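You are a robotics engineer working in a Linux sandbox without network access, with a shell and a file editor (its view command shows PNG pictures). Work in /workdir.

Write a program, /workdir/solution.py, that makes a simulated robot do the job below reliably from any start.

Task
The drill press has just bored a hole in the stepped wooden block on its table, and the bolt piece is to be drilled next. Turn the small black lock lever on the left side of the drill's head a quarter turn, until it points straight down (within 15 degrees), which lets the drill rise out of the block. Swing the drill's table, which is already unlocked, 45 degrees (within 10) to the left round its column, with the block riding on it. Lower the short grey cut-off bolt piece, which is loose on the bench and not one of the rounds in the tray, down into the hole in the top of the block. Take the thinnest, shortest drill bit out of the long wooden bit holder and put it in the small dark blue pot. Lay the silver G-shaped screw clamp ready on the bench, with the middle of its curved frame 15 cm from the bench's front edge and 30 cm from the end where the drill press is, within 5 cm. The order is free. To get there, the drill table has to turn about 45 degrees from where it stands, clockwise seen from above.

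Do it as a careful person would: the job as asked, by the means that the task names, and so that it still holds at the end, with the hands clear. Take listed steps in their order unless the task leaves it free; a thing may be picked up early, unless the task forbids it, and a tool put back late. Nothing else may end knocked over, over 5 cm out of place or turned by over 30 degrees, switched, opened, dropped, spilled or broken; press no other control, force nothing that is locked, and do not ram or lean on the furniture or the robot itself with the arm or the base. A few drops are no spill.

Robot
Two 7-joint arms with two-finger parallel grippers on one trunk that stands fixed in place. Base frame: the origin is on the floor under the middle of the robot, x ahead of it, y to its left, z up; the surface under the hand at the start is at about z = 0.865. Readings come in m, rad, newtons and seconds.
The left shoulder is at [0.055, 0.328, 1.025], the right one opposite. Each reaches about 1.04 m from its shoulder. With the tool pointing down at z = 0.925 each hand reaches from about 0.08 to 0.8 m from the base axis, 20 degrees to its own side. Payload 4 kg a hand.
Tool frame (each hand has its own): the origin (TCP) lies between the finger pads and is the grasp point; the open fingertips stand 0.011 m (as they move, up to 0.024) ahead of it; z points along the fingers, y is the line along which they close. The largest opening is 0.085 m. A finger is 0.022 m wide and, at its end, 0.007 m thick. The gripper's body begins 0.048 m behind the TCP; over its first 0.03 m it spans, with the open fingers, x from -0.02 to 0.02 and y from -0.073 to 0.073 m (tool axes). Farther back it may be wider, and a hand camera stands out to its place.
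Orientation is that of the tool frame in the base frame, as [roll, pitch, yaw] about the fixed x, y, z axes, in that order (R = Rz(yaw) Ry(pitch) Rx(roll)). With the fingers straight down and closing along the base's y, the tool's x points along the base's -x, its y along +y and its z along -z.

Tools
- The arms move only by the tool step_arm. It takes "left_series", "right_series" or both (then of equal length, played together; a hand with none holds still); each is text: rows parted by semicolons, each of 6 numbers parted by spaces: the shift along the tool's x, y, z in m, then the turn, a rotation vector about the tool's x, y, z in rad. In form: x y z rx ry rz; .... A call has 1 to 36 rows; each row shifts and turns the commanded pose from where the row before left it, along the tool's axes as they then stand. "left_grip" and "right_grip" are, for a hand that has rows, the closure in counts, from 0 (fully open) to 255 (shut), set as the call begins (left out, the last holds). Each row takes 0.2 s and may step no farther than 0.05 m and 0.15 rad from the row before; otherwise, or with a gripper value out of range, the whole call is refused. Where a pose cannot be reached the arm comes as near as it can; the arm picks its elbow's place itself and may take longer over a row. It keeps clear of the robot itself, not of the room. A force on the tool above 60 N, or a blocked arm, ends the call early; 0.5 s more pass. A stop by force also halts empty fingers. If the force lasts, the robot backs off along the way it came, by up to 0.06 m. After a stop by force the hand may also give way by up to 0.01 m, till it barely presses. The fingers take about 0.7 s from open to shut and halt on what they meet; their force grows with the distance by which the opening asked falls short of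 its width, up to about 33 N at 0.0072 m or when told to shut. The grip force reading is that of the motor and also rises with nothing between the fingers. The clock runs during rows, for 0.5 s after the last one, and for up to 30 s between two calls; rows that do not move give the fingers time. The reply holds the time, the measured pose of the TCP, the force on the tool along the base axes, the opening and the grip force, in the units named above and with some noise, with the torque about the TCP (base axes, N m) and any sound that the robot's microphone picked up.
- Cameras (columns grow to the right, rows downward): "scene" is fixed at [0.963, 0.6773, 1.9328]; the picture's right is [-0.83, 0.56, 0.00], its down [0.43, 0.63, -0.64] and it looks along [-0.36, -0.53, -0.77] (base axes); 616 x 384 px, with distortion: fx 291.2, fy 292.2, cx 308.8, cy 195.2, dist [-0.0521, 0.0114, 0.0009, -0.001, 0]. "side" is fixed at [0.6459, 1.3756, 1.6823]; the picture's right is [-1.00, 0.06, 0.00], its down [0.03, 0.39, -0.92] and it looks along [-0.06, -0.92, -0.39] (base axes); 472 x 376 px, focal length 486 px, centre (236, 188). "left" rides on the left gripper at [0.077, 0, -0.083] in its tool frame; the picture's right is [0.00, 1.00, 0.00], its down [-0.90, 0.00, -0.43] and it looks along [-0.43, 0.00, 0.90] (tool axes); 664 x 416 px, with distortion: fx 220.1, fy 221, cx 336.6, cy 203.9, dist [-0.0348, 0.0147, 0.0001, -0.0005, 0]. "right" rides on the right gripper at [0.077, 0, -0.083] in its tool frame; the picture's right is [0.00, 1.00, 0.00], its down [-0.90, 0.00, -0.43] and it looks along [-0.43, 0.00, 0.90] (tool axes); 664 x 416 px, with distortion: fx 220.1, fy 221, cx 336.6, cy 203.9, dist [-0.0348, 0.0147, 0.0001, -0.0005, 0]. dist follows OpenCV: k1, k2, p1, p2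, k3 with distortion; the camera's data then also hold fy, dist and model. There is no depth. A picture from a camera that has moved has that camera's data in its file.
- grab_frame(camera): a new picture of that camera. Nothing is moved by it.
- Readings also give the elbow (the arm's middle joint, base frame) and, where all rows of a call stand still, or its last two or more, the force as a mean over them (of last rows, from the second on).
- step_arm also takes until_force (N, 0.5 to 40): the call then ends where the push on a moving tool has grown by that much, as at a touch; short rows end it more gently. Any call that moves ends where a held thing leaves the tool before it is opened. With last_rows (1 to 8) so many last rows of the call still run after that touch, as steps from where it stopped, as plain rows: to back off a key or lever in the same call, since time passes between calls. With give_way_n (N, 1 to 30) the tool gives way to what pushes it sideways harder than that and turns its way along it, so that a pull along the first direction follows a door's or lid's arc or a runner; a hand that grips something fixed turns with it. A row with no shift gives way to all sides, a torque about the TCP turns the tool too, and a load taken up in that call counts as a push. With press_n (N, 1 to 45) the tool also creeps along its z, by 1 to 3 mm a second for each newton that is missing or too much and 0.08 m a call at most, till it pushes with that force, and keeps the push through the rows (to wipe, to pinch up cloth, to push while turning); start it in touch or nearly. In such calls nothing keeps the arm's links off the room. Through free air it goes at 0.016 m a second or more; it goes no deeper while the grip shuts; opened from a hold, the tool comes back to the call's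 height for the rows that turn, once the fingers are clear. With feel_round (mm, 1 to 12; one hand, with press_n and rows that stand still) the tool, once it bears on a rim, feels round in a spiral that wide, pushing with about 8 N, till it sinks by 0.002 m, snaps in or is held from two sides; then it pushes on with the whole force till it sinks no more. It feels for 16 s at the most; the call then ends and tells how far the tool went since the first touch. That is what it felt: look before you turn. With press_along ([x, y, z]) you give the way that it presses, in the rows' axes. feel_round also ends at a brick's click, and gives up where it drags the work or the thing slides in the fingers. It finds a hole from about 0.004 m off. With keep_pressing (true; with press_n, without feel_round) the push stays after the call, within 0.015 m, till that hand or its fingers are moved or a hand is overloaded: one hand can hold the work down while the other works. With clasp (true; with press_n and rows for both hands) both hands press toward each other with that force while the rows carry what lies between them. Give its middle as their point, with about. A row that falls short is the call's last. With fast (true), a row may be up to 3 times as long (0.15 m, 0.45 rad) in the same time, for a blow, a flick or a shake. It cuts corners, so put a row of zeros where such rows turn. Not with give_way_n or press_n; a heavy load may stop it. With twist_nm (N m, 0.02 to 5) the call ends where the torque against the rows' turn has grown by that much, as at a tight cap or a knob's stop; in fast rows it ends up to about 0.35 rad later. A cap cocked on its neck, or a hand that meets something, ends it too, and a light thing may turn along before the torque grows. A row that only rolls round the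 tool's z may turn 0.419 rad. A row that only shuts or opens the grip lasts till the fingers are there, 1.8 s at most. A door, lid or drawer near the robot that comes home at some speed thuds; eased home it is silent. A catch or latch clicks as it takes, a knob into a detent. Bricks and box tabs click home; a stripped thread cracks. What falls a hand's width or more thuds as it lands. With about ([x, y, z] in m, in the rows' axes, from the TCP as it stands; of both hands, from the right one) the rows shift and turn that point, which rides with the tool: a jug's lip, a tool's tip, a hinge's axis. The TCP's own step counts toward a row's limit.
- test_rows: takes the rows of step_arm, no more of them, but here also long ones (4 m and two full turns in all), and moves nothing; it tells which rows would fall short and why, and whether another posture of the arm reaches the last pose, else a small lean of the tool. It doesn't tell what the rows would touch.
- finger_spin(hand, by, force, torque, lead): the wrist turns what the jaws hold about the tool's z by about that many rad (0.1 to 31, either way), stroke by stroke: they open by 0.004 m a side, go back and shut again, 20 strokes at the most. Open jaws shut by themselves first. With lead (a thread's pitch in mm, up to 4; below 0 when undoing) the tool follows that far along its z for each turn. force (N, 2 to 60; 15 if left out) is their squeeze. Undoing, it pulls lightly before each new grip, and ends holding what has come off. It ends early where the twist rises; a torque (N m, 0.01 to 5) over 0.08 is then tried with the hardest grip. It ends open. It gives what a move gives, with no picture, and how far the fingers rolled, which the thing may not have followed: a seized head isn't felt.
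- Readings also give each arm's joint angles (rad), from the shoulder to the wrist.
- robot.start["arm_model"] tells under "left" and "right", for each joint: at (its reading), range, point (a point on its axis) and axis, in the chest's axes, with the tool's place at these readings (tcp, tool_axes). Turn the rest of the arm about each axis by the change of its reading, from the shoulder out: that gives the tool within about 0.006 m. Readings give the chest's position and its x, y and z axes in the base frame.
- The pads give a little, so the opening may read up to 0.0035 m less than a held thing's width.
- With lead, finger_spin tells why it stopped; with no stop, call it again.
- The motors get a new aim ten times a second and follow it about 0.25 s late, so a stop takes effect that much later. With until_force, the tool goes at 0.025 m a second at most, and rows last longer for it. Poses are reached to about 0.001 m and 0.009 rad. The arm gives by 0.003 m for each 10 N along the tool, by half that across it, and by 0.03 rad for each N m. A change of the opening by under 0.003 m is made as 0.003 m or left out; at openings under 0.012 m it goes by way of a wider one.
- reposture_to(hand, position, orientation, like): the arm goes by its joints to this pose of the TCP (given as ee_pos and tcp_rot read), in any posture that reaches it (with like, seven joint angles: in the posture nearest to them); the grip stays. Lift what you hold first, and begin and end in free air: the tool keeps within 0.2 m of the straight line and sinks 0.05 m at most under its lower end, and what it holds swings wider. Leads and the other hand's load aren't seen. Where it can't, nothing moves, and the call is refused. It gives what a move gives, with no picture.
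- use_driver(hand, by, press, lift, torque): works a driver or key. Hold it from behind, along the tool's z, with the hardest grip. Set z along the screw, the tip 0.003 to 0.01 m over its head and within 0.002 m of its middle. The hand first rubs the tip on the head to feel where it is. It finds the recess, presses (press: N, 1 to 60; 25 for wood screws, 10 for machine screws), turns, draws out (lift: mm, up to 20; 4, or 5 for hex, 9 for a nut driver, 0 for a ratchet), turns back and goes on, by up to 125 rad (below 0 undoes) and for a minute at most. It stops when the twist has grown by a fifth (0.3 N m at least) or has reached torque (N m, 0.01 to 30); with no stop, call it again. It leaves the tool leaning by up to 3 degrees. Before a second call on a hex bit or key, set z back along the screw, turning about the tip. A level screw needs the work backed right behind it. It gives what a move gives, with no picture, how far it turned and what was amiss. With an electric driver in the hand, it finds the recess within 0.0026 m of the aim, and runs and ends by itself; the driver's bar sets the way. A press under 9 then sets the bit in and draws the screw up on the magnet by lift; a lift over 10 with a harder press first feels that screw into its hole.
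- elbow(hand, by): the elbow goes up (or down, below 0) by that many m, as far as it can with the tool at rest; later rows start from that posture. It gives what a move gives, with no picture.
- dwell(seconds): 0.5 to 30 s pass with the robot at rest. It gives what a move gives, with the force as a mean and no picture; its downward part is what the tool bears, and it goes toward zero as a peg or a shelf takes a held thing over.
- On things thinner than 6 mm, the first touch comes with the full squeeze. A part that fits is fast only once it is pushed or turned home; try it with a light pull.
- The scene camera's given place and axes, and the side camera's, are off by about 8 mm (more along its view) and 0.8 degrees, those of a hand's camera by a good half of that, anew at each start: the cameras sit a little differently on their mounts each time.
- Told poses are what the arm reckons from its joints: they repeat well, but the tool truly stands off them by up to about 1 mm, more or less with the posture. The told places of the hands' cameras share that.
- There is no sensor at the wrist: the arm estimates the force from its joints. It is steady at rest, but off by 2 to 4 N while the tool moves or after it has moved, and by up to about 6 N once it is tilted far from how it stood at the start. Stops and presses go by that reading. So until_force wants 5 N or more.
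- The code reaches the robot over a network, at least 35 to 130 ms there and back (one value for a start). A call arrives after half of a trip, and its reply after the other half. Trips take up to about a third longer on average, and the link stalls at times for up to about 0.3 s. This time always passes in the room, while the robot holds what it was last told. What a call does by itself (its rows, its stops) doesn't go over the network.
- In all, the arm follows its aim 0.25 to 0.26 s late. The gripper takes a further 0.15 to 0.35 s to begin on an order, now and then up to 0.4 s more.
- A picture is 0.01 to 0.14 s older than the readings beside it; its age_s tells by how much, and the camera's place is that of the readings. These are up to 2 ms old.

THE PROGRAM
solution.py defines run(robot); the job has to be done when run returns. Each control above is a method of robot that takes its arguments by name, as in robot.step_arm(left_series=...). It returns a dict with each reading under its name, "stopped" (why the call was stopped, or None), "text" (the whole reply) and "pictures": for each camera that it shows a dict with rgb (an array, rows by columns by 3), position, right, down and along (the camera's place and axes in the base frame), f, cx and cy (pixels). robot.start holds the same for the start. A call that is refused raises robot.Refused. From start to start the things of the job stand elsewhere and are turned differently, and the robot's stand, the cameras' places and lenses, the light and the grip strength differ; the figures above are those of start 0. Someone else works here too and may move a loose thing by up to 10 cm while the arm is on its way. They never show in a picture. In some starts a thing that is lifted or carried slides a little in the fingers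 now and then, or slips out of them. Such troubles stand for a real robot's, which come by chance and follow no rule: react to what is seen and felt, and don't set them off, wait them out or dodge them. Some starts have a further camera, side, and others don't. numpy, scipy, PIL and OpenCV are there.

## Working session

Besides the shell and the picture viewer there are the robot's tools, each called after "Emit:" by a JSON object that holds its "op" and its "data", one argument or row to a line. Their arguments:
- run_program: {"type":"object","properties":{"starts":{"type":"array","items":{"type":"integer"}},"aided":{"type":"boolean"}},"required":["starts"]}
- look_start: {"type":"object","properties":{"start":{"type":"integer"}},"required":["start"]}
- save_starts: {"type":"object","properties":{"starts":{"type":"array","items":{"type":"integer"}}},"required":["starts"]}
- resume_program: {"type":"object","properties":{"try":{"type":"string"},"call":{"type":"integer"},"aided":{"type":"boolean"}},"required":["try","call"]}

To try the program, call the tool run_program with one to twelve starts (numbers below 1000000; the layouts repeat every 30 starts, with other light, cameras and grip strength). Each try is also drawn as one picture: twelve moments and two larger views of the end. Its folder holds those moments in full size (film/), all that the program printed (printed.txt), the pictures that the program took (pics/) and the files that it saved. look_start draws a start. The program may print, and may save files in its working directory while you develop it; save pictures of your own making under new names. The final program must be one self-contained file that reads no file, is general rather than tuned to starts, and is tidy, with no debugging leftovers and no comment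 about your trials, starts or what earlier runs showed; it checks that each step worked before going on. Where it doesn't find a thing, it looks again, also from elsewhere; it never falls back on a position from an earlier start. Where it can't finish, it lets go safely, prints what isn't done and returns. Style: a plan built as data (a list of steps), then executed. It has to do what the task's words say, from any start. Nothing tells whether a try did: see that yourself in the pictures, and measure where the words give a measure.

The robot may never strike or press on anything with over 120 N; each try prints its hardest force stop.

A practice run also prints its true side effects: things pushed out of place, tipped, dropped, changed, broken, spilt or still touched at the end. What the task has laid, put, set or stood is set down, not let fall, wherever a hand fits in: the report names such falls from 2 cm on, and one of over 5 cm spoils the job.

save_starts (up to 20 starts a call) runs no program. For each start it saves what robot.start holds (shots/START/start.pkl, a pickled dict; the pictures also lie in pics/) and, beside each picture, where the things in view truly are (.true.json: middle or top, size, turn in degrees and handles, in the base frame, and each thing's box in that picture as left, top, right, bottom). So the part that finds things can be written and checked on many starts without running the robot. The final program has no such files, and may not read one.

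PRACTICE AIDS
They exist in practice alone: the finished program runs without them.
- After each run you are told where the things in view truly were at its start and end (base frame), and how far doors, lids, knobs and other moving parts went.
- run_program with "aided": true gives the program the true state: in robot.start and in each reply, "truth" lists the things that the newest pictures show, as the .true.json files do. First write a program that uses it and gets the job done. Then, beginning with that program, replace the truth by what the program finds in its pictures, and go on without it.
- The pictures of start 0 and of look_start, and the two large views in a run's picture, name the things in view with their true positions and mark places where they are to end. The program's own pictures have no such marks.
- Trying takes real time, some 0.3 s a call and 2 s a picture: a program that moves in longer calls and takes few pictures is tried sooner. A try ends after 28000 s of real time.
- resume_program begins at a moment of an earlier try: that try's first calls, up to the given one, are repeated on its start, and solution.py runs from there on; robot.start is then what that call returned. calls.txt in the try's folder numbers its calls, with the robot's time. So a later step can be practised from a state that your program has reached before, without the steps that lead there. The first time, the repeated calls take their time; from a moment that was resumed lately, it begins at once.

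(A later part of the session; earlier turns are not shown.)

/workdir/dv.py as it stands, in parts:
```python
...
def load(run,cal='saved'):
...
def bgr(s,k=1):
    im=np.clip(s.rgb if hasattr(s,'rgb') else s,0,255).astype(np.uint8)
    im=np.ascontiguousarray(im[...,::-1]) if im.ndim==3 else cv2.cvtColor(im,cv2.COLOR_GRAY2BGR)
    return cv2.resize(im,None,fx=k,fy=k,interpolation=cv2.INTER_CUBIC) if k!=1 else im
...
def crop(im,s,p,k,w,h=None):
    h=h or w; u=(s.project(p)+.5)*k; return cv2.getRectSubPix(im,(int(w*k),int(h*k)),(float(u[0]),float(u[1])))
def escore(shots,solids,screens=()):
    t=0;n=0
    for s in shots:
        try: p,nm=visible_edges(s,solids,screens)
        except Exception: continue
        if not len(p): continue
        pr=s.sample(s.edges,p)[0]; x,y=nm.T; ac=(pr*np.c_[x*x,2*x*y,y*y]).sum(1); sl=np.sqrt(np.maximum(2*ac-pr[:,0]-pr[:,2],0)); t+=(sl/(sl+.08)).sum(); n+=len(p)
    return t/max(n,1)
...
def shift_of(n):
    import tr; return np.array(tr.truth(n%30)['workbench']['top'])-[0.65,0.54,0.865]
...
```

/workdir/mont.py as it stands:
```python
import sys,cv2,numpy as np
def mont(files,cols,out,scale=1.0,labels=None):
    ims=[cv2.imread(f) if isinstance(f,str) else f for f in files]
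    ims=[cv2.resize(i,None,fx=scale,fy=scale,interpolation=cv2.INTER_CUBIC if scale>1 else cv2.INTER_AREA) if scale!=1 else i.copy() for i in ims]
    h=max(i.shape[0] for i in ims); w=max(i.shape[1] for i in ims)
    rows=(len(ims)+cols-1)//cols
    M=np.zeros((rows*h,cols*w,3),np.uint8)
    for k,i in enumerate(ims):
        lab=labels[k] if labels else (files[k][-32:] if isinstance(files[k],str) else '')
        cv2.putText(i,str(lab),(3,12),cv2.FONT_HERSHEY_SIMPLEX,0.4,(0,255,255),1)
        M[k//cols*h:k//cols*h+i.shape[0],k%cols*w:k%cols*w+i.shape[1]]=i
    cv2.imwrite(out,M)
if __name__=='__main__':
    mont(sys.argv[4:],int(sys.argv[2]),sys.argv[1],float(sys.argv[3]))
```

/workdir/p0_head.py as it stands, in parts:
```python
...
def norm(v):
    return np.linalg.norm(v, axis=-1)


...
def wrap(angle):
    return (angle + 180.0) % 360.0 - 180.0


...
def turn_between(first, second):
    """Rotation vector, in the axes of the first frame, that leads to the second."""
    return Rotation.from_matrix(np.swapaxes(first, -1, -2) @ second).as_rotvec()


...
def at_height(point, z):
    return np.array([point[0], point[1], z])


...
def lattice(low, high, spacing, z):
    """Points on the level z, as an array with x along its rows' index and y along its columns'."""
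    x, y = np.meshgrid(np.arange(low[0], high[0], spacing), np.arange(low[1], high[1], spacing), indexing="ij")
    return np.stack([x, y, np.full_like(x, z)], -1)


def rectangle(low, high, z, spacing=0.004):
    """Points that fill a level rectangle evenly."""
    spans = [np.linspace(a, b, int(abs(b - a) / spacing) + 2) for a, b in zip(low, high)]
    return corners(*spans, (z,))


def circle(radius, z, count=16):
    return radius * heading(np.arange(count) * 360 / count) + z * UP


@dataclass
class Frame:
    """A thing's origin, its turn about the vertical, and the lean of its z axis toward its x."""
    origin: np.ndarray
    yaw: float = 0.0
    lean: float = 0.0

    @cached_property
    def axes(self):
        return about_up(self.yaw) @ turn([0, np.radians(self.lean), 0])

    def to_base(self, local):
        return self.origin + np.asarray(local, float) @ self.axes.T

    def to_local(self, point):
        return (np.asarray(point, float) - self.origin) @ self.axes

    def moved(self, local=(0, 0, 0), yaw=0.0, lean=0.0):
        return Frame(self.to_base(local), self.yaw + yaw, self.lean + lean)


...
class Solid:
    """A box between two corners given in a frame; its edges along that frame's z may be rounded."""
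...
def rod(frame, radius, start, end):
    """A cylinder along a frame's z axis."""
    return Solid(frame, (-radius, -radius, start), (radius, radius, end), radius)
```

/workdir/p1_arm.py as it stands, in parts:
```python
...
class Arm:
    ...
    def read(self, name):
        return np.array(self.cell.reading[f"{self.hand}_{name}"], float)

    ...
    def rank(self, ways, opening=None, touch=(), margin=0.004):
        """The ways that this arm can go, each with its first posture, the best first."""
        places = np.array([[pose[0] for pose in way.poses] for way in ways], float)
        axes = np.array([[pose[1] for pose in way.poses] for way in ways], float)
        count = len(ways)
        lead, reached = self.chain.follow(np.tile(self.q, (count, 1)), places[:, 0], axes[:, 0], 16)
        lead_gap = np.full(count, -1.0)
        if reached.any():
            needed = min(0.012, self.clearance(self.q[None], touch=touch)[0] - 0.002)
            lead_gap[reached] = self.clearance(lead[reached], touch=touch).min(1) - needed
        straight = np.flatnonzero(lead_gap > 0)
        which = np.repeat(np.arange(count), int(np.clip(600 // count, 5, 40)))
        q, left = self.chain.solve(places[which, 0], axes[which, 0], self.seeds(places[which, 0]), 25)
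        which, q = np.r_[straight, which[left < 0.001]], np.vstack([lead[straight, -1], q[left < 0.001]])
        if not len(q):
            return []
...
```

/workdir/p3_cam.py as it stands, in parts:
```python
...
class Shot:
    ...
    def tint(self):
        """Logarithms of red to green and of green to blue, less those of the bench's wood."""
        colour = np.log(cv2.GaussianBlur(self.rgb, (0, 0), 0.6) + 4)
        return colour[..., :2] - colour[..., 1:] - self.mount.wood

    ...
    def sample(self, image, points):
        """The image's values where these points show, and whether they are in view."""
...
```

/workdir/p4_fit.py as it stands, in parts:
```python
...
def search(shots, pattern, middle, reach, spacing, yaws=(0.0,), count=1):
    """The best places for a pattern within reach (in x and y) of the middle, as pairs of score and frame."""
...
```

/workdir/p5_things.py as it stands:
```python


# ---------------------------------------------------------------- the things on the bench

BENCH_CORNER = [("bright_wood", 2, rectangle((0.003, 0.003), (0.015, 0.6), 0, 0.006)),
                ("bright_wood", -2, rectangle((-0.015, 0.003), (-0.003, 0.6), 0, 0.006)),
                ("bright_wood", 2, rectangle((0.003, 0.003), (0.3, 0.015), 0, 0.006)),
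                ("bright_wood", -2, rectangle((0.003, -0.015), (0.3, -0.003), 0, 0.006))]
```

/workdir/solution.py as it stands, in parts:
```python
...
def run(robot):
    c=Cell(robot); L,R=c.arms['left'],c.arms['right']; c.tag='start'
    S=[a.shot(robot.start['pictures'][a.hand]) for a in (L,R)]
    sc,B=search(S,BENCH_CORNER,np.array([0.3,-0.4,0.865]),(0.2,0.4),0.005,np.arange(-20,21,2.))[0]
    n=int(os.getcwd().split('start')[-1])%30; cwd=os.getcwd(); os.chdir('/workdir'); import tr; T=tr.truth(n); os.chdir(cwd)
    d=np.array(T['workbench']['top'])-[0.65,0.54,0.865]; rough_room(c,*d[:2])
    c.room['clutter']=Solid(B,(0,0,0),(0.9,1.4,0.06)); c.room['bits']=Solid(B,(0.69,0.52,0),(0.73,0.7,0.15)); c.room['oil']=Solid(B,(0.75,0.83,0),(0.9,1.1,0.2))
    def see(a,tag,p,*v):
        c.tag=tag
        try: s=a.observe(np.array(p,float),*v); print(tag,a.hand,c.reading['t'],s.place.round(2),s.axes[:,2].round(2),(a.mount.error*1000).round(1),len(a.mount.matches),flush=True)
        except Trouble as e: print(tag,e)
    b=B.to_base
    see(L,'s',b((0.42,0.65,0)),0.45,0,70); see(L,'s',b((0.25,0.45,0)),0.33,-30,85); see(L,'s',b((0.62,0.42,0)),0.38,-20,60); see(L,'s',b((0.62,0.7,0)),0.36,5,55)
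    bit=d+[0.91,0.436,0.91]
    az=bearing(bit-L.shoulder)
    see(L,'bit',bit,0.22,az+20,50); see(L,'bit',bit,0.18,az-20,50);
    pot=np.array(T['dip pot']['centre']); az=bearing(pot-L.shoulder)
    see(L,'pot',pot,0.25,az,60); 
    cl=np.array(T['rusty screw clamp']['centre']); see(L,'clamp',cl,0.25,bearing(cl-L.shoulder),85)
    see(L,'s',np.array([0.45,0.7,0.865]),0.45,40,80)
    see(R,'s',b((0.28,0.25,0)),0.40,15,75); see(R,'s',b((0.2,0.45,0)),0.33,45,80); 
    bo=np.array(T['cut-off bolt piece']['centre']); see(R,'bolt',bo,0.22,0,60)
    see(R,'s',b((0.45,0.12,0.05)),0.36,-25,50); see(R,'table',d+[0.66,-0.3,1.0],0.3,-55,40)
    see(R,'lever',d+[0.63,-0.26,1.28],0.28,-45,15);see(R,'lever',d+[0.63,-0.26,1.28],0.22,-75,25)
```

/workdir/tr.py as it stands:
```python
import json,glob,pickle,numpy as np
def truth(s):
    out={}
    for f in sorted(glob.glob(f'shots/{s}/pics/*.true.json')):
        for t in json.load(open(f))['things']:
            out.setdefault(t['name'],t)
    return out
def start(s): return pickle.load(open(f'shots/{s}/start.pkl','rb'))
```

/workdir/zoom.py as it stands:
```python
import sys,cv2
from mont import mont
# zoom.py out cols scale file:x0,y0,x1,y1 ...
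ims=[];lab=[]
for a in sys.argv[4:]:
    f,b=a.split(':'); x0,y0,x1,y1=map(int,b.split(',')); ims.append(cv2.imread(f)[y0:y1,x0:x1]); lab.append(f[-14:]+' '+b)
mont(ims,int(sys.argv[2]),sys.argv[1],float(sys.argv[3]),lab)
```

View /workdir/v/a.png

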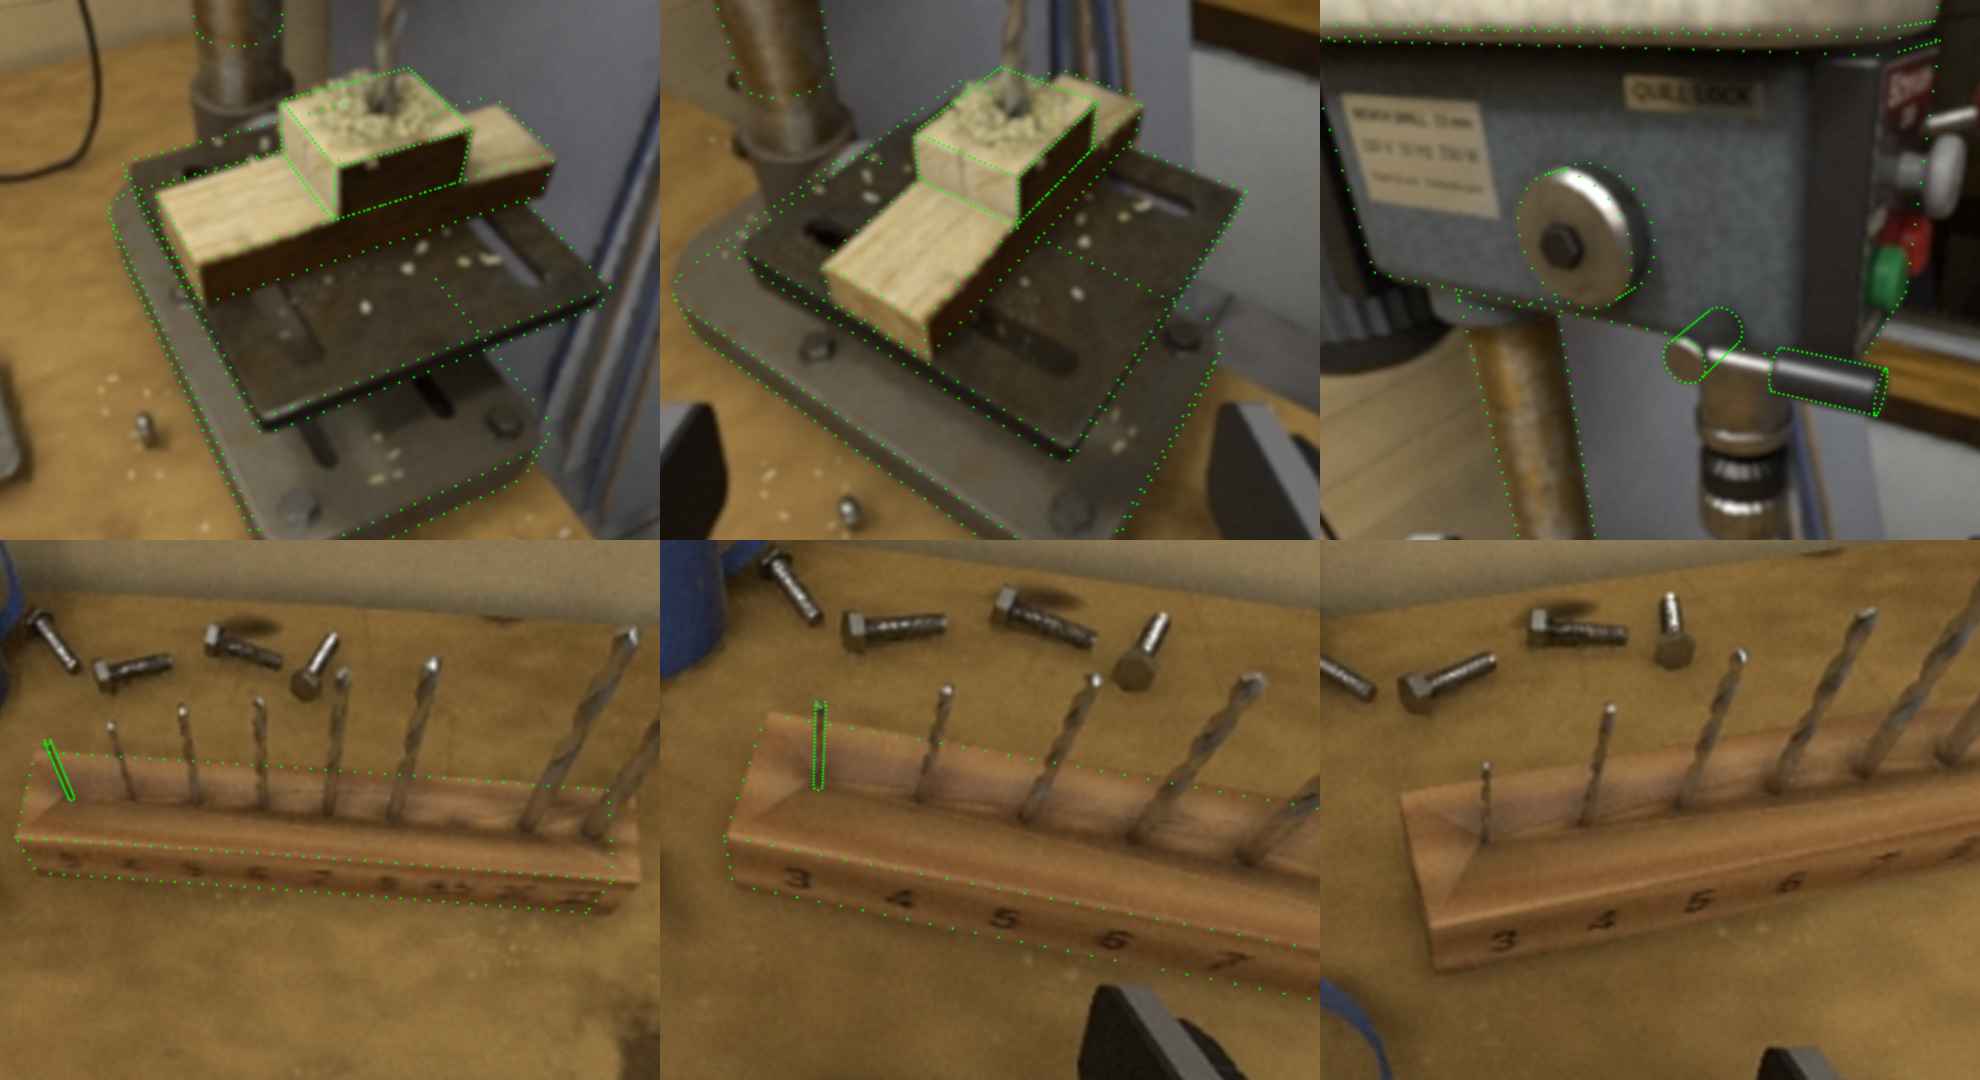

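```bash
cd /workdir && cat > t9.py <<'E'
from dv import *
ims=[]
for n in (0,17,10):
    S=load('009_start%d'%n); L=[s for s in S if s.hand=='left']; s=[s for s in L if s.tag=='s'][-3]
    print(s.mount.wood)
    ims+=[bgr(s)[:300],bgr(128+s.tint[...,0]*500)[:300],bgr(s.grey*128)[:300]]
mont(ims,3,'v/a.png')
ims=[]
for n in (0,17,10):
    S=load('009_start%d'%n); import tr; T=tr.truth(n); k=4
    for tag,name,w in(('pot','dip pot',80),('bolt','cut-off bolt piece',50)):
        s=[s for s in S if s.tag==tag][0]; p=np.array(T[name]['centre']); k=320/w
        ims+=[crop(bgr(x,k),s,p,k,w) for x in (s,s.grey*128,s.wood*255)]
mont(ims,6,'v/b.png')
E
python t9.py
```

```text
[0.2463 0.5818]
[0.2663 0.59  ]
[0.2998 0.6471]
```

View /workdir/v/a.png

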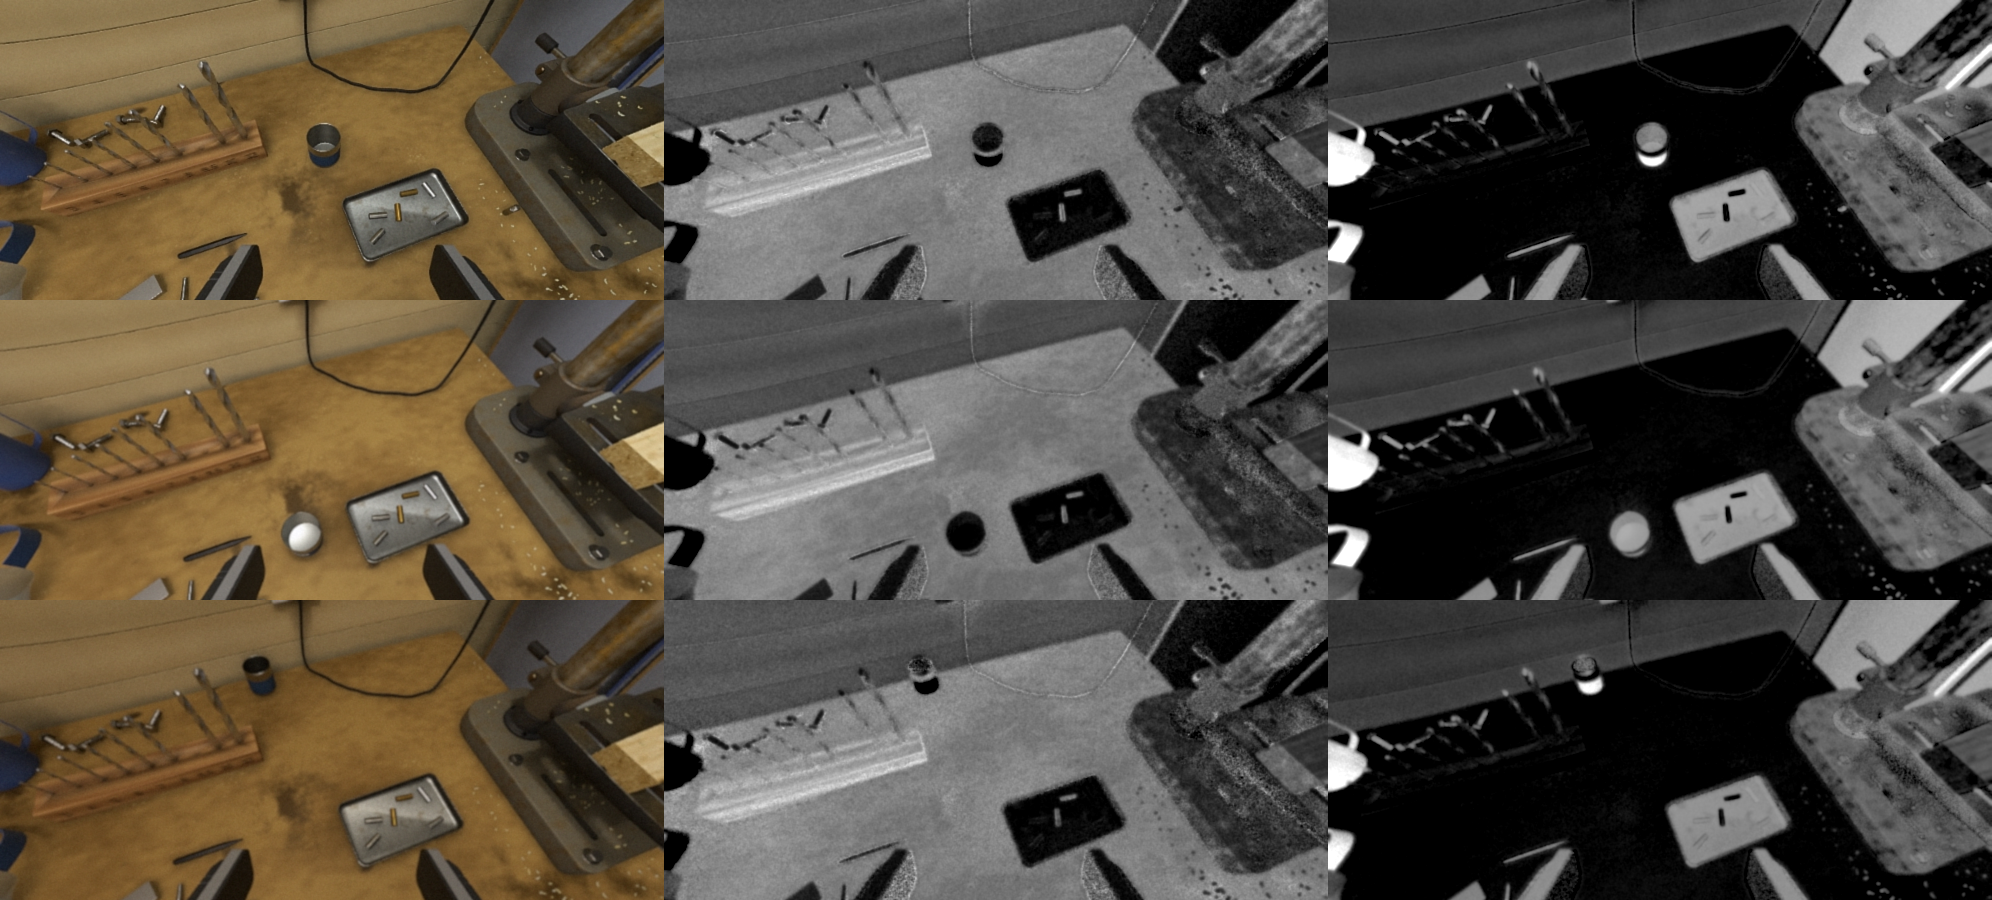

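View /workdir/v/b.png

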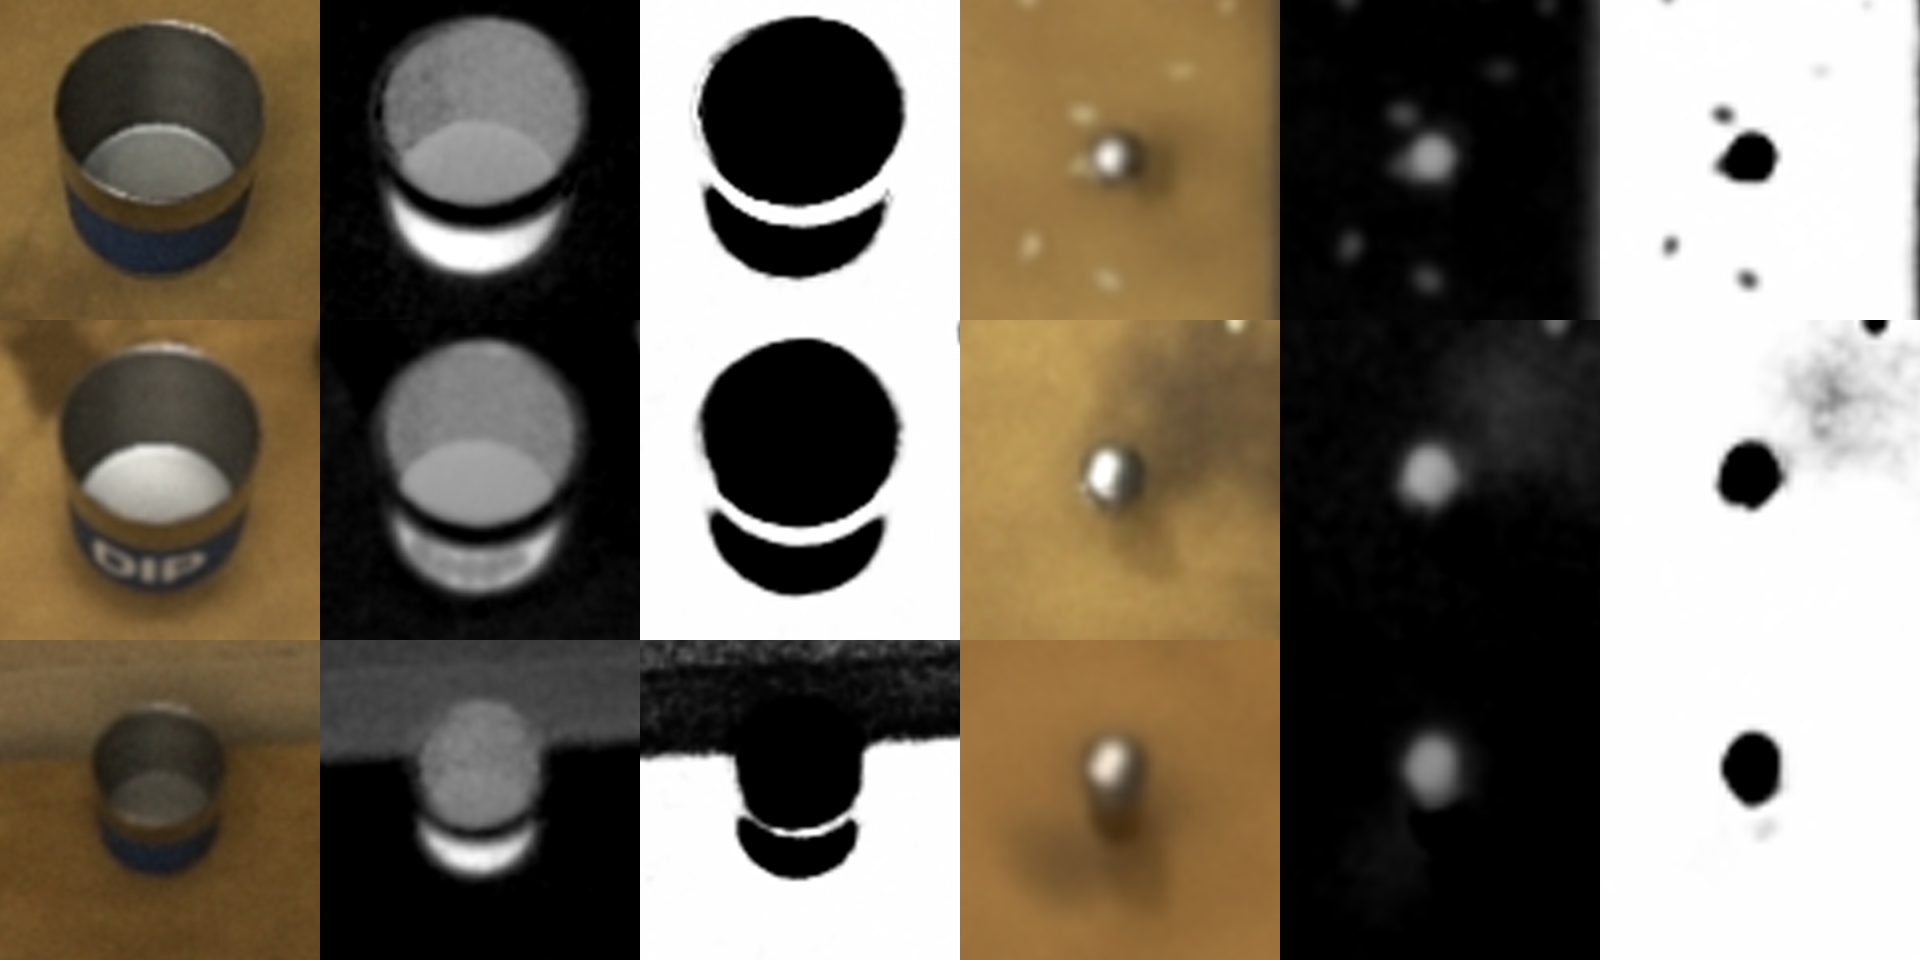

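```bash
cd /workdir && cat > t9.py <<'E'
from dv import *
import tr
ims=[]
for n in (0,17,10):
    S=load('009_start%d'%n); T=tr.truth(n)['rusty screw clamp']; F=Frame(at_height(T['centre'],0.865),T['yaw']+90)
    s=[s for s in S if s.tag=='clamp'][0]
    P=F.to_base(lattice((-0.1,-0.19),(0.08,0.11),0.0004,0.015))
    for im in (s.sample(s.rgb,P)[0],s.sample(s.grey,P)[0]*200):
        im=bgr(im)
        for x in np.arange(-0.1,0.08,0.02): r=int(round((x+0.1)/0.0004)); im[r,::3]=(0,255,0); cv2.putText(im,'%.0f'%(x*1000),(2,r-2),0,0.4,(0,255,255))
        for y in np.arange(-0.18,0.11,0.02): r=int(round((y+0.19)/0.0004)); im[::3,r]=(0,255,0); cv2.putText(im,'%.0f'%(y*1000),(r+2,12),0,0.4,(0,255,255))
        ims.append(im)
    if n==0:
        for q in S:
            if q.tag=='s' and q.hand=='left': print(q.place)
mont(ims[:4],2,'v/a.png')
E
python t9.py; python zoom.py v/b.png 2 5 runs/004_start0/pics/015_left.png:240,140,510,300 runs/004_start0/pics/028_right.png:330,330,450,416
```

```text
[0.4629 0.2693 1.2788]
[0.4212 0.0825 1.1855]
[0.6404 0.103  1.1865]
[0.6757 0.3071 1.1887]
[0.3904 0.6526 1.2997]
```

View /workdir/v/a.png

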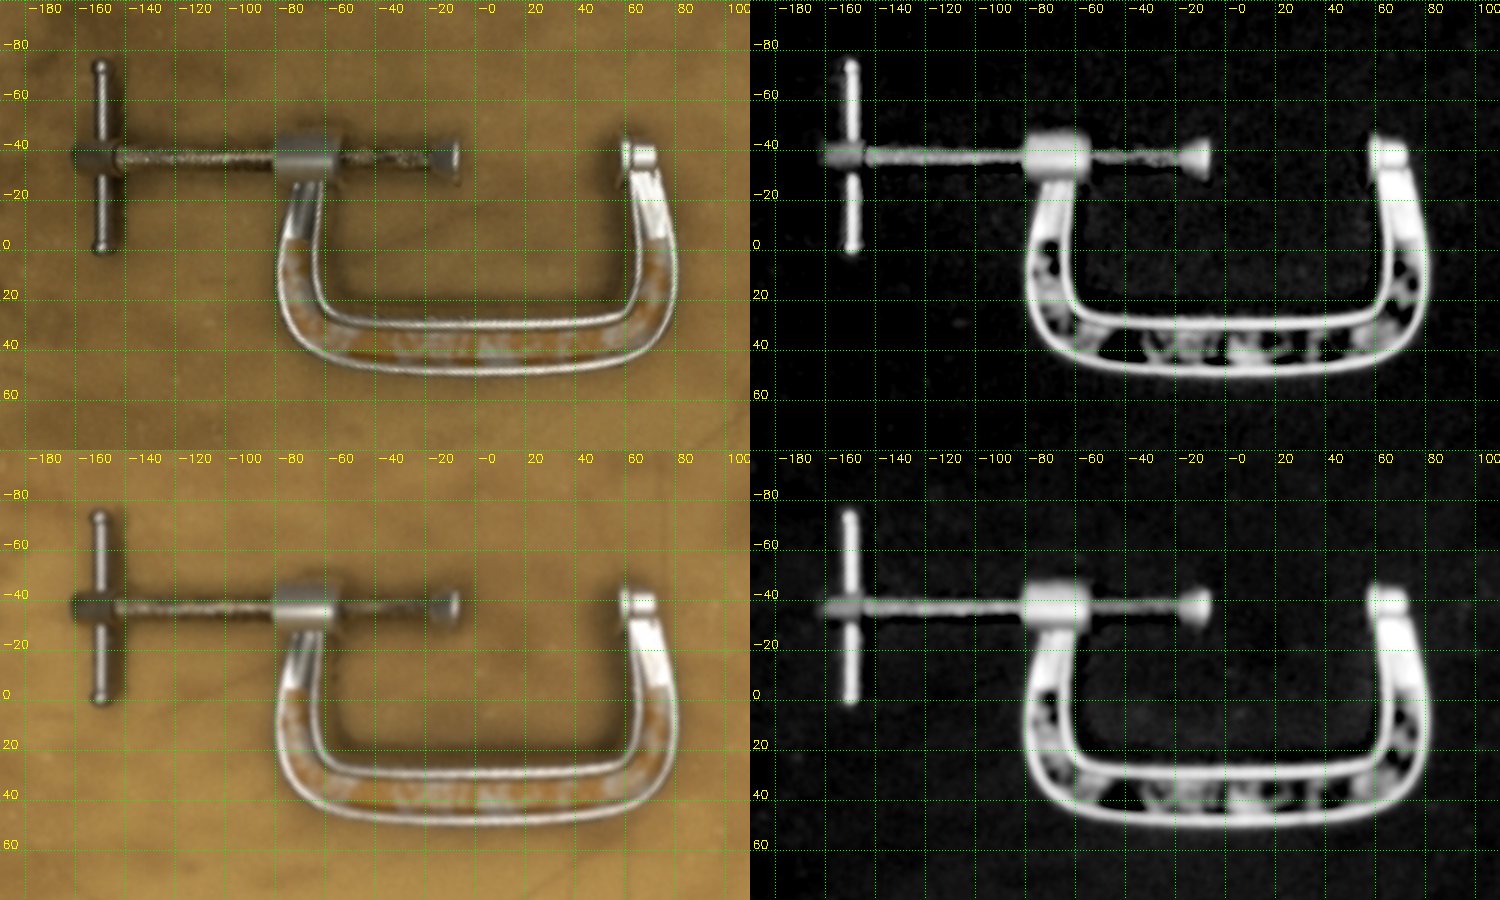

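```bash
cd /workdir && python - <<'E'
s=open('p3_cam.py').read()
s=s.replace('''    @cached_property
    def wood(self):''','''    steel = cached_property(lambda self: np.clip((self.grey - 0.2) / 0.5, 0, 1))
    blue = cached_property(lambda self: np.clip((self.grey - 1.25) / 0.3, 0, 1))
    red = cached_property(lambda self: np.clip((self.tint[..., 0] - 0.04) / 0.08, 0, 1) * (self.light > 3.3))

    @cached_property
    def wood(self):''')
open('p3_cam.py','w').write(s)
s=open('p0_head.py').read()
s=s.replace('''@dataclass
class Frame:''','''def stroke(path, z, spacing=0.004):
    """Points along a level line through the (x, y) corners of a path."""
    path = np.c_[path, np.full(len(path), z)]
    return np.vstack([np.linspace(a, b, int(norm(b - a) / spacing) + 1, endpoint=False) for a, b in zip(path, path[1:])])


@dataclass
class Frame:''')
open('p0_head.py','w').write(s)
s=open('p1_arm.py').read()
s=s.replace('''        lead_gap = np.full(count, -1.0)
''','''        reached &= norm(turn_between(self.axes, axes[:, 0])) < 2.7
        lead_gap = np.full(count, -1.0)
''')
open('p1_arm.py','w').write(s)
E
cat >> p5_things.py <<'E'

# The drill's frame stands at the foot of its column, with x toward the back and y to the left.
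DRILL_FOOT = [("wood", -3, rectangle((-0.228, -0.075), (0.045, 0.08), 0.03, 0.01)),
              ("wood", 2, rectangle((-0.22, 0.097), (0.04, 0.115), 0)),
              ("wood", 1, rectangle((-0.265, -0.06), (-0.245, 0.08), 0))]

def drill_foot(frame):
    return [Solid(frame, (-0.235, -0.087, 0), (0.056, 0.087, 0.031), 0.02), rod(frame, 0.023, 0, 0.4)]


def drill_table(frame):
    return [Solid(frame, (-0.216, -0.082, 0.111), (-0.047, 0.082, 0.122))]


def drill_head(frame):
    """The head's visible parts, in a frame at the lock lever's pivot."""
    return [Solid(frame, (-0.046, -0.105, -0.007), (0.184, -0.021, 0.085), 0.008),
            Solid(frame, (-0.045, -0.126, 0.091), (0.334, 0.0, 0.146), 0.038),
            rod(frame.moved((0.049, 0, 0.028), 90, 90), 0.023, -0.019, -0.005),
            rod(frame.moved(yaw=90, lean=90), 0.0075, -0.018, 0.009),
            rod(frame.moved((0.142, -0.063, 0)), 0.023, -0.2, -0.02)]


def lock_lever(frame, angle):
    """The lever when it has been turned down by this angle."""
    along = frame.moved(yaw=180, lean=90 + angle)
    return [rod(along, 0.007, 0.028, 0.06), rod(along, 0.0035, 0.006, 0.028)]


def block(frame):
    """The stepped block, in a frame at the mouth of its hole."""
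    return [Solid(frame, (-0.025, -0.079, -0.046), (0.025, 0.092, -0.024)),
            Solid(frame, (-0.025, -0.029, -0.024), (0.025, 0.032, 0))]


# The holder's frame stands under its thinnest bit, and the row of bits runs along -y.
HOLDER = [("red", 2, rectangle((-0.02, -0.29), (0.02, 0.02), 0.031, 0.006)),
          ("red", -1, stroke([(0.042, 0.04), (0.042, -0.31), (-0.05, -0.31), (-0.05, 0.04), (0.042, 0.04)], 0.031)),
          ("red", -0.5, rectangle((-0.02, 0.033), (0.02, 0.05), 0.031)),
          ("red", -0.5, rectangle((-0.02, -0.322), (0.02, -0.305), 0.031))]
BIT_SIZES = {0: (0.003, 0.061), 1: (0.004, 0.075), 2: (0.005, 0.086), 3: (0.006, 0.093), 4: (0.007, 0.109),
             5: (0.008, 0.117), 7: (0.010, 0.133), 8: (0.011, 0.142)}


def holder(frame):
    return [Solid(frame, (-0.027, -0.297, 0), (0.027, 0.025, 0.031))]


def held_bits(frame):
    return [rod(frame.moved((0, -0.034 * slot, 0.008)), width / 2, 0.023, length)
            for slot, (width, length) in BIT_SIZES.items()]


POT = [("steel", 3, np.vstack([circle(0.008, 0.05, 6), circle(0.02, 0.05)])),
       ("steel", -3, circle(0.035, 0.05, 24)), ("blue", 2, circle(0.024, 0.008))]
BOLT = [("steel", 3, circle(0.002, 0.027, 6)), ("steel", -2, circle(0.010, 0.027)), ("steel", -1, circle(0.018, 0.027)),
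        ("steel", -1, circle(0.012, 0))]

CLAMP_MIDDLE_LINE = [(-0.04, -0.067), (-0.02, -0.069), (0.015, -0.072), (0.034, -0.06), (0.039, -0.03),
                     (0.039, 0.03), (0.034, 0.06), (0.015, 0.072), (-0.02, 0.069), (-0.04, 0.065)]
CLAMP = [("steel", 1.5, stroke(CLAMP_MIDDLE_LINE, 0.016)),
         ("steel", 1, stroke([(0.029, -0.055), (0.029, 0.055), (0.046, 0.04), (0.046, -0.04)], 0.016)),
         ("steel", 1, stroke([(-0.037, -0.01), (-0.037, -0.15)], 0.016)),
         ("steel", -1.5, stroke([(-0.02, -0.051), (0.018, -0.051), (0.018, 0.051), (-0.04, 0.051)], 0.016)),
         ("steel", -1.5, stroke([(-0.02, -0.088), (0.025, -0.088), (0.058, -0.05), (0.058, 0.05), (0.025, 0.088),
                                 (-0.04, 0.086)], 0.016)),
         ("steel", -0.5, stroke([(-0.05, -0.09), (-0.05, -0.135), (-0.024, -0.135), (-0.024, -0.09)], 0.016))]
E
cat > t10.py <<'E'
from dv import *
import tr
def err(f,p,yaw=None): return '(%s mm%s)'%(' '.join('%.1f'%v for v in (f.origin-p)*1000),'' if yaw is None else ' %.1f deg'%wrap(f.yaw-yaw))
for run in sys.argv[1:]:
    n=int(run.split('start')[1]); A=load(run); d=shift_of(n); T=tr.truth(n%30); print('==',run)
    S=[s for s in A if s.tag in('s','start')]; B=Frame(d+[0.2,-0.38,0.865]); t=time.time()
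    Ls=[s for s in S if s.hand=='left' or s.tag=='start']
    r=search(Ls,DRILL_FOOT,B.to_base((0.55,0.15,0)),(0.25,0.2),0.005,np.arange(-30,31,3.),2); print('drill',['%.2f'%a for a,b in r],err(r[0][1],d+[.781,-.3,.865],0),end=' ')
    sc,f=fit(S,r[0][1],(0.006,0.004,0,1.5),drill_foot(r[0][1])+drill_table(r[0][1])); print('%.2f'%sc,err(f,d+[.781,-.3,.865],0),'%.1fs'%(time.time()-t)); t=time.time()
    h=f.moved((-0.147,0.05,0.405),5); V=[s for s in A if s.tag=='lever']; sc,h=fit(V,h,(0.004,0.008,0.002,2),drill_head(h)); print('head %.2f'%sc,err(h,Frame(d+[.781,-.3,.865],4.9).to_base((-0.142,0.063,0.405)),4.9),[round(escore(V,lock_lever(h,a),drill_head(h)),2) for a in range(-20,101,10)]); t=time.time()
    r=search(S,HOLDER,B.to_base((0.45,0.7,0)),(0.45,0.7),0.006,np.arange(-90,90,5.),2); print('holder',['%.2f'%a for a,b in r],err(r[0][1],d+[.91,.436,.865],0),end=' ')
    sc,f=fit(S,r[0][1],(0.004,0.004,0,1.5),holder(r[0][1]),HOLDER); g=f.moved((0,-0.272,0),180); print('%.2f'%sc,err(f,d+[.91,.436,.865],0),'%.2f %.2f'%(escore(S,held_bits(f)),escore(S,held_bits(g))),'%.1fs'%(time.time()-t)); t=time.time()
    V=[s for s in A if s.tag=='bit']; sc,f=fit(V,f,(0.002,0.002,0,0.5),holder(f)+held_bits(f)); print('  close %.2f'%sc,err(f,d+[.91,.436,.865],0),end=' '); sc,f=fit(V,f,(0.001,0.001,0,0),held_bits(f)[:1]); print('bit %.2f'%sc,err(f,d+[.91,.436,.865]),'empty %.2f'%escore(V,held_bits(f.moved((0,-0.017,0)))[:1]))
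    p=at_height(T['dip pot']['centre'],.865); t=time.time()
    r=search(S,POT,B.to_base((0.45,0.7,0)),(0.45,0.7),0.004,count=4); print('pot',['%.2f'%a for a,b in r],err(r[0][1],p),end=' ')
    V=[s for s in A if s.tag=='pot']; sc,f=fit(V,r[0][1],(0.003,0.003,0,0),[rod(r[0][1],0.026,0,0.05)],POT); print('%.2f'%sc,err(f,p),'%.1fs'%(time.time()-t)); t=time.time()
    p=at_height(T['cut-off bolt piece']['centre'],.865)
    r=search(S,BOLT,B.to_base((0.45,0.55,0)),(0.45,0.55),0.002,count=5); print('bolt',['%.2f'%a for a,b in r],err(r[0][1],p),[B.to_local(b.origin)[:2].round(2).tolist() for a,b in r[1:3]],end=' ')
    V=[s for s in A if s.tag=='bolt']; sc,f=fit(V,r[0][1],(0.002,0.002,0,0),[rod(r[0][1],0.00475,0,0.027)],BOLT); print('%.2f'%sc,err(f,p),'%.1fs'%(time.time()-t)); t=time.time()
    c=T['rusty screw clamp']; p=at_height(c['centre'],.865)
    r=search(S,CLAMP,B.to_base((0.45,0.7,0)),(0.45,0.7),0.005,np.arange(-180,180,6.),3); print('clamp',['%.2f'%a for a,b in r],err(r[0][1],p,c['yaw']+90),end=' ')
    V=[s for s in A if s.tag=='clamp']; sc,f=fit(V,r[0][1],(0.003,0.003,0,2),(),CLAMP); print('%.2f'%sc,err(f,p,c['yaw']+90),'%.1fs'%(time.time()-t))
E
python t10.py 009_start0 009_start17 009_start10
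```

```text
== 009_start0
drill ['0.88', '0.88'] (-6.0 35.0 0.0 mm 6.0 deg) 0.38 (-0.1 5.4 0.0 mm 1.9 deg) 1.0s
head 0.56 (1.1 -2.4 -0.2 mm 0.3 deg) [np.float64(0.27), np.float64(0.34), np.float64(0.44), np.float64(0.33), np.float64(0.29), np.float64(0.17), np.float64(0.17), np.float64(0.18), np.float64(0.16), np.float64(0.17), np.float64(0.27), np.float64(0.13), np.float64(0.19)]
holder ['0.58', '0.30'] (-32.0 6.0 0.0 mm 0.0 deg) 0.48 (-29.8 3.7 0.0 mm -1.2 deg) 0.12 0.13 1.8s
  close 0.14 (-26.3 -1.0 0.0 mm -1.9 deg) bit 0.07 (-25.2 -1.4 0.0 mm) empty 0.04
pot ['0.54', '0.49', '0.39', '0.38'] (1.0 0.0 0.0 mm) 0.63 (4.1 0.5 0.0 mm) 0.3s
bolt ['0.70', '0.64', '0.60', '0.60', '0.58'] (-4.0 3.0 0.0 mm) [[0.31, 0.52], [0.31, 0.45]] 0.92 (0.1 1.7 0.0 mm) 0.8s
clamp ['0.62', '0.51', '0.49'] (-2.0 3.0 0.0 mm 1.0 deg) 0.80 (0.7 2.3 0.0 mm -0.8 deg) 0.5s
== 009_start17
drill ['0.94', '0.68'] (-1.0 -5.0 0.0 mm -6.0 deg) 0.48 (-0.1 0.1 0.0 mm -0.4 deg) 0.8s
head 0.59 (0.7 -0.5 0.1 mm 0.0 deg) [np.float64(0.3), np.float64(0.38), np.float64(0.48), np.float64(0.36), np.float64(0.31), np.float64(0.26), np.float64(0.23), np.float64(0.18), np.float64(0.2), np.float64(0.16), np.float64(0.18), np.float64(0.17), np.float64(0.16)]
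holder ['0.62', '0.37'] (-32.0 -6.0 0.0 mm 0.0 deg) 0.48 (-28.2 1.3 0.0 mm -1.2 deg) 0.13 0.11 1.7s
  close 0.15 (-29.1 -2.1 0.0 mm -1.2 deg) bit 0.08 (-24.9 -1.8 0.0 mm) empty 0.03
pot ['0.47', '0.33', '0.31', '0.29'] (4.0 -2.0 0.0 mm) 0.49 (5.4 -3.1 0.0 mm) 0.3s
bolt ['0.91', '0.74', '0.71', '0.69', '0.68'] (0.0 2.0 0.0 mm) [[0.8, 0.69], [0.31, 0.51]] 0.92 (-0.0 2.5 0.0 mm) 0.7s
clamp ['0.69', '0.49', '0.44'] (-2.0 0.0 0.0 mm 0.0 deg) 0.82 (0.0 4.7 0.0 mm 0.5 deg) 0.5s
== 009_start10
drill ['0.93', '0.50'] (-1.0 0.0 0.0 mm -6.0 deg) 0.46 (1.8 -0.6 0.0 mm -0.3 deg) 0.7s
head 0.49 (2.6 -1.1 0.5 mm 0.4 deg) [np.float64(0.22), np.float64(0.26), np.float64(0.37), np.float64(0.34), np.float64(0.3), np.float64(0.29), np.float64(0.23), np.float64(0.22), np.float64(0.22), np.float64(0.28), np.float64(0.23), np.float64(0.21), np.float64(0.21)]
holder ['0.59', '0.36'] (-32.0 -6.0 0.0 mm 0.0 deg) 0.48 (-28.7 0.5 0.0 mm -1.3 deg) 0.11 0.10 1.6s
  close 0.12 (-27.0 -0.4 0.0 mm -2.1 deg) bit 0.09 (-26.3 1.2 0.0 mm) empty 0.04
pot ['0.55', '0.38', '0.30', '0.25'] (-20.0 475.0 0.0 mm) 0.42 (-29.5 458.9 0.0 mm) 0.3s
bolt ['0.89', '0.80', '0.66', '0.66', '0.62'] (1.0 3.0 0.0 mm) [[0.31, 0.51], [0.31, 0.58]] 0.92 (1.6 0.9 0.0 mm) 0.6s
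clamp ['0.61', '0.57', '0.54'] (-2.0 0.0 0.0 mm 0.0 deg) 0.78 (0.9 4.7 0.0 mm 0.3 deg) 0.5s
```

```bash
cd /workdir && python - <<'E'
s=open('p5_things.py').read()
a=s.index('DRILL_FOOT ='); b=s.index('def drill_foot')
s=s[:a]+'''DRILL_FOOT = [("steel", 1.5, rectangle((-0.225, -0.06), (0.045, 0.07), 0.015, 0.01)),
              ("steel", 2.5, stroke([(-0.227, -0.06), (-0.227, 0.074), (0.04, 0.078)], 0.015)),
              ("steel", -3, stroke([(-0.252, -0.07), (-0.252, 0.102), (0.04, 0.102)], 0.015)),
              ("steel", -1, stroke([(-0.265, -0.07), (-0.265, 0.115), (0.04, 0.115)], 0.015))]


'''+s[b:]
a=s.index('HOLDER ='); b=s.index('BIT_SIZES')
s=s[:a]+'''HOLDER = [("red", 3, rectangle((-0.025, -0.29), (0.025, 0.02), 0.015, 0.005)),
          ("red", -2, stroke([(0.045, 0.04), (0.045, -0.312), (-0.045, -0.312), (-0.045, 0.04), (0.045, 0.04)], 0.015)),
          ("red", -0.5, rectangle((-0.02, 0.033), (0.02, 0.05), 0.015)),
          ("red", -0.5, rectangle((-0.02, -0.322), (0.02, -0.305), 0.015))]
'''+s[b:]
a=s.index('POT ='); b=s.index('BOLT =')
s=s[:a]+'''POT = [("steel", 3, np.vstack([circle(0.008, 0.05, 6), circle(0.019, 0.05)])), ("blue", -1.5, circle(0.015, 0.05)),
       ("steel", -3, circle(0.04, 0.035, 24)), ("blue", -1.5, circle(0.045, 0.025)), ("blue", 2, circle(0.024, 0.005))]
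'''+s[b:]
open('p5_things.py','w').write(s)
s=open('t10.py').read()
s=s.replace("[round(escore(V,lock_lever(h,a),drill_head(h)),2) for a in range(-20,101,10)]","np.array([escore(V,lock_lever(h,a),drill_head(h)) for a in range(-20,101,10)]).round(2)")
s=s.replace("[rod(r[0][1],0.026,0,0.05)],POT)","[rod(r[0][1],0.026,0,0.05)])").replace("[rod(r[0][1],0.00475,0,0.027)],BOLT)","[rod(r[0][1],0.00475,0,0.027)])")
open('t10.py','w').write(s)
E
python t10.py 009_start0 009_start17 009_start10
```

```text
== 009_start0
drill ['0.82', '0.52'] (4.0 15.0 0.0 mm 0.0 deg) 0.45 (-0.0 0.1 0.0 mm -0.1 deg) 0.8s
head 0.57 (1.1 -2.3 -0.2 mm 0.4 deg) [0.27 0.35 0.44 0.33 0.29 0.17 0.17 0.18 0.16 0.17 0.27 0.13 0.19]
holder ['0.57', '0.26'] (-14.0 0.0 0.0 mm 0.0 deg) 0.53 (-7.2 0.2 0.0 mm -2.2 deg) 0.24 0.19 2.5s
  close 0.43 (0.9 -0.0 0.0 mm -0.2 deg) bit 0.45 (0.7 0.2 0.0 mm) empty 0.02
pot ['0.57', '0.45', '0.40', '0.37'] (5.0 0.0 0.0 mm) 0.65 (-0.4 0.1 0.0 mm) 0.6s
bolt ['0.70', '0.64', '0.60', '0.60', '0.58'] (-4.0 3.0 0.0 mm) [[0.31, 0.52], [0.31, 0.45]] 0.52 (0.2 2.9 0.0 mm) 0.8s
clamp ['0.62', '0.51', '0.49'] (-2.0 3.0 0.0 mm 1.0 deg) 0.80 (0.7 2.3 0.0 mm -0.8 deg) 0.5s
== 009_start17
drill ['0.88', '0.49'] (4.0 5.0 0.0 mm 0.0 deg) 0.49 (-0.1 0.3 0.0 mm -0.3 deg) 0.7s
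head 0.59 (0.7 -0.5 0.1 mm 0.1 deg) [0.3  0.38 0.48 0.36 0.31 0.26 0.23 0.18 0.2  0.16 0.18 0.17 0.16]
holder ['0.57', '0.25'] (-14.0 0.0 0.0 mm 0.0 deg) 0.52 (-10.8 2.5 0.0 mm -0.1 deg) 0.19 0.16 2.4s
  close 0.40 (0.1 -0.0 0.0 mm -0.1 deg) bit 0.36 (0.1 0.2 0.0 mm) empty 0.02
pot ['0.57', '0.36', '0.35', '0.35'] (0.0 6.0 0.0 mm) 0.63 (-0.4 0.4 0.0 mm) 0.5s
bolt ['0.91', '0.74', '0.71', '0.69', '0.68'] (0.0 2.0 0.0 mm) [[0.8, 0.69], [0.31, 0.51]] 0.53 (1.0 0.4 0.0 mm) 0.6s
clamp ['0.69', '0.49', '0.44'] (-2.0 0.0 0.0 mm 0.0 deg) 0.82 (0.0 4.7 0.0 mm 0.5 deg) 0.5s
== 009_start10
drill ['0.77', '0.48'] (9.0 5.0 0.0 mm 0.0 deg) 0.47 (1.7 -0.3 0.0 mm -0.2 deg) 0.7s
head 0.49 (2.4 -1.1 0.5 mm 0.4 deg) [0.22 0.26 0.36 0.35 0.31 0.3  0.24 0.23 0.22 0.28 0.24 0.2  0.21]
holder ['0.59', '0.25'] (-8.0 0.0 0.0 mm 0.0 deg) 0.54 (-5.3 -0.8 0.0 mm -2.6 deg) 0.20 0.15 2.6s
  close 0.38 (1.3 0.0 0.0 mm -0.1 deg) bit 0.34 (1.4 0.3 0.0 mm) empty 0.03
pot ['0.44', '0.44', '0.38', '0.35'] (-100.0 579.0 0.0 mm) 0.00 (-100.0 579.0 0.0 mm) 0.5s
bolt ['0.89', '0.80', '0.66', '0.66', '0.62'] (1.0 3.0 0.0 mm) [[0.31, 0.51], [0.31, 0.58]] 0.57 (1.0 0.3 0.0 mm) 0.6s
clamp ['0.61', '0.57', '0.54'] (-2.0 0.0 0.0 mm 0.0 deg) 0.78 (0.9 4.7 0.0 mm 0.3 deg) 0.5s
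```

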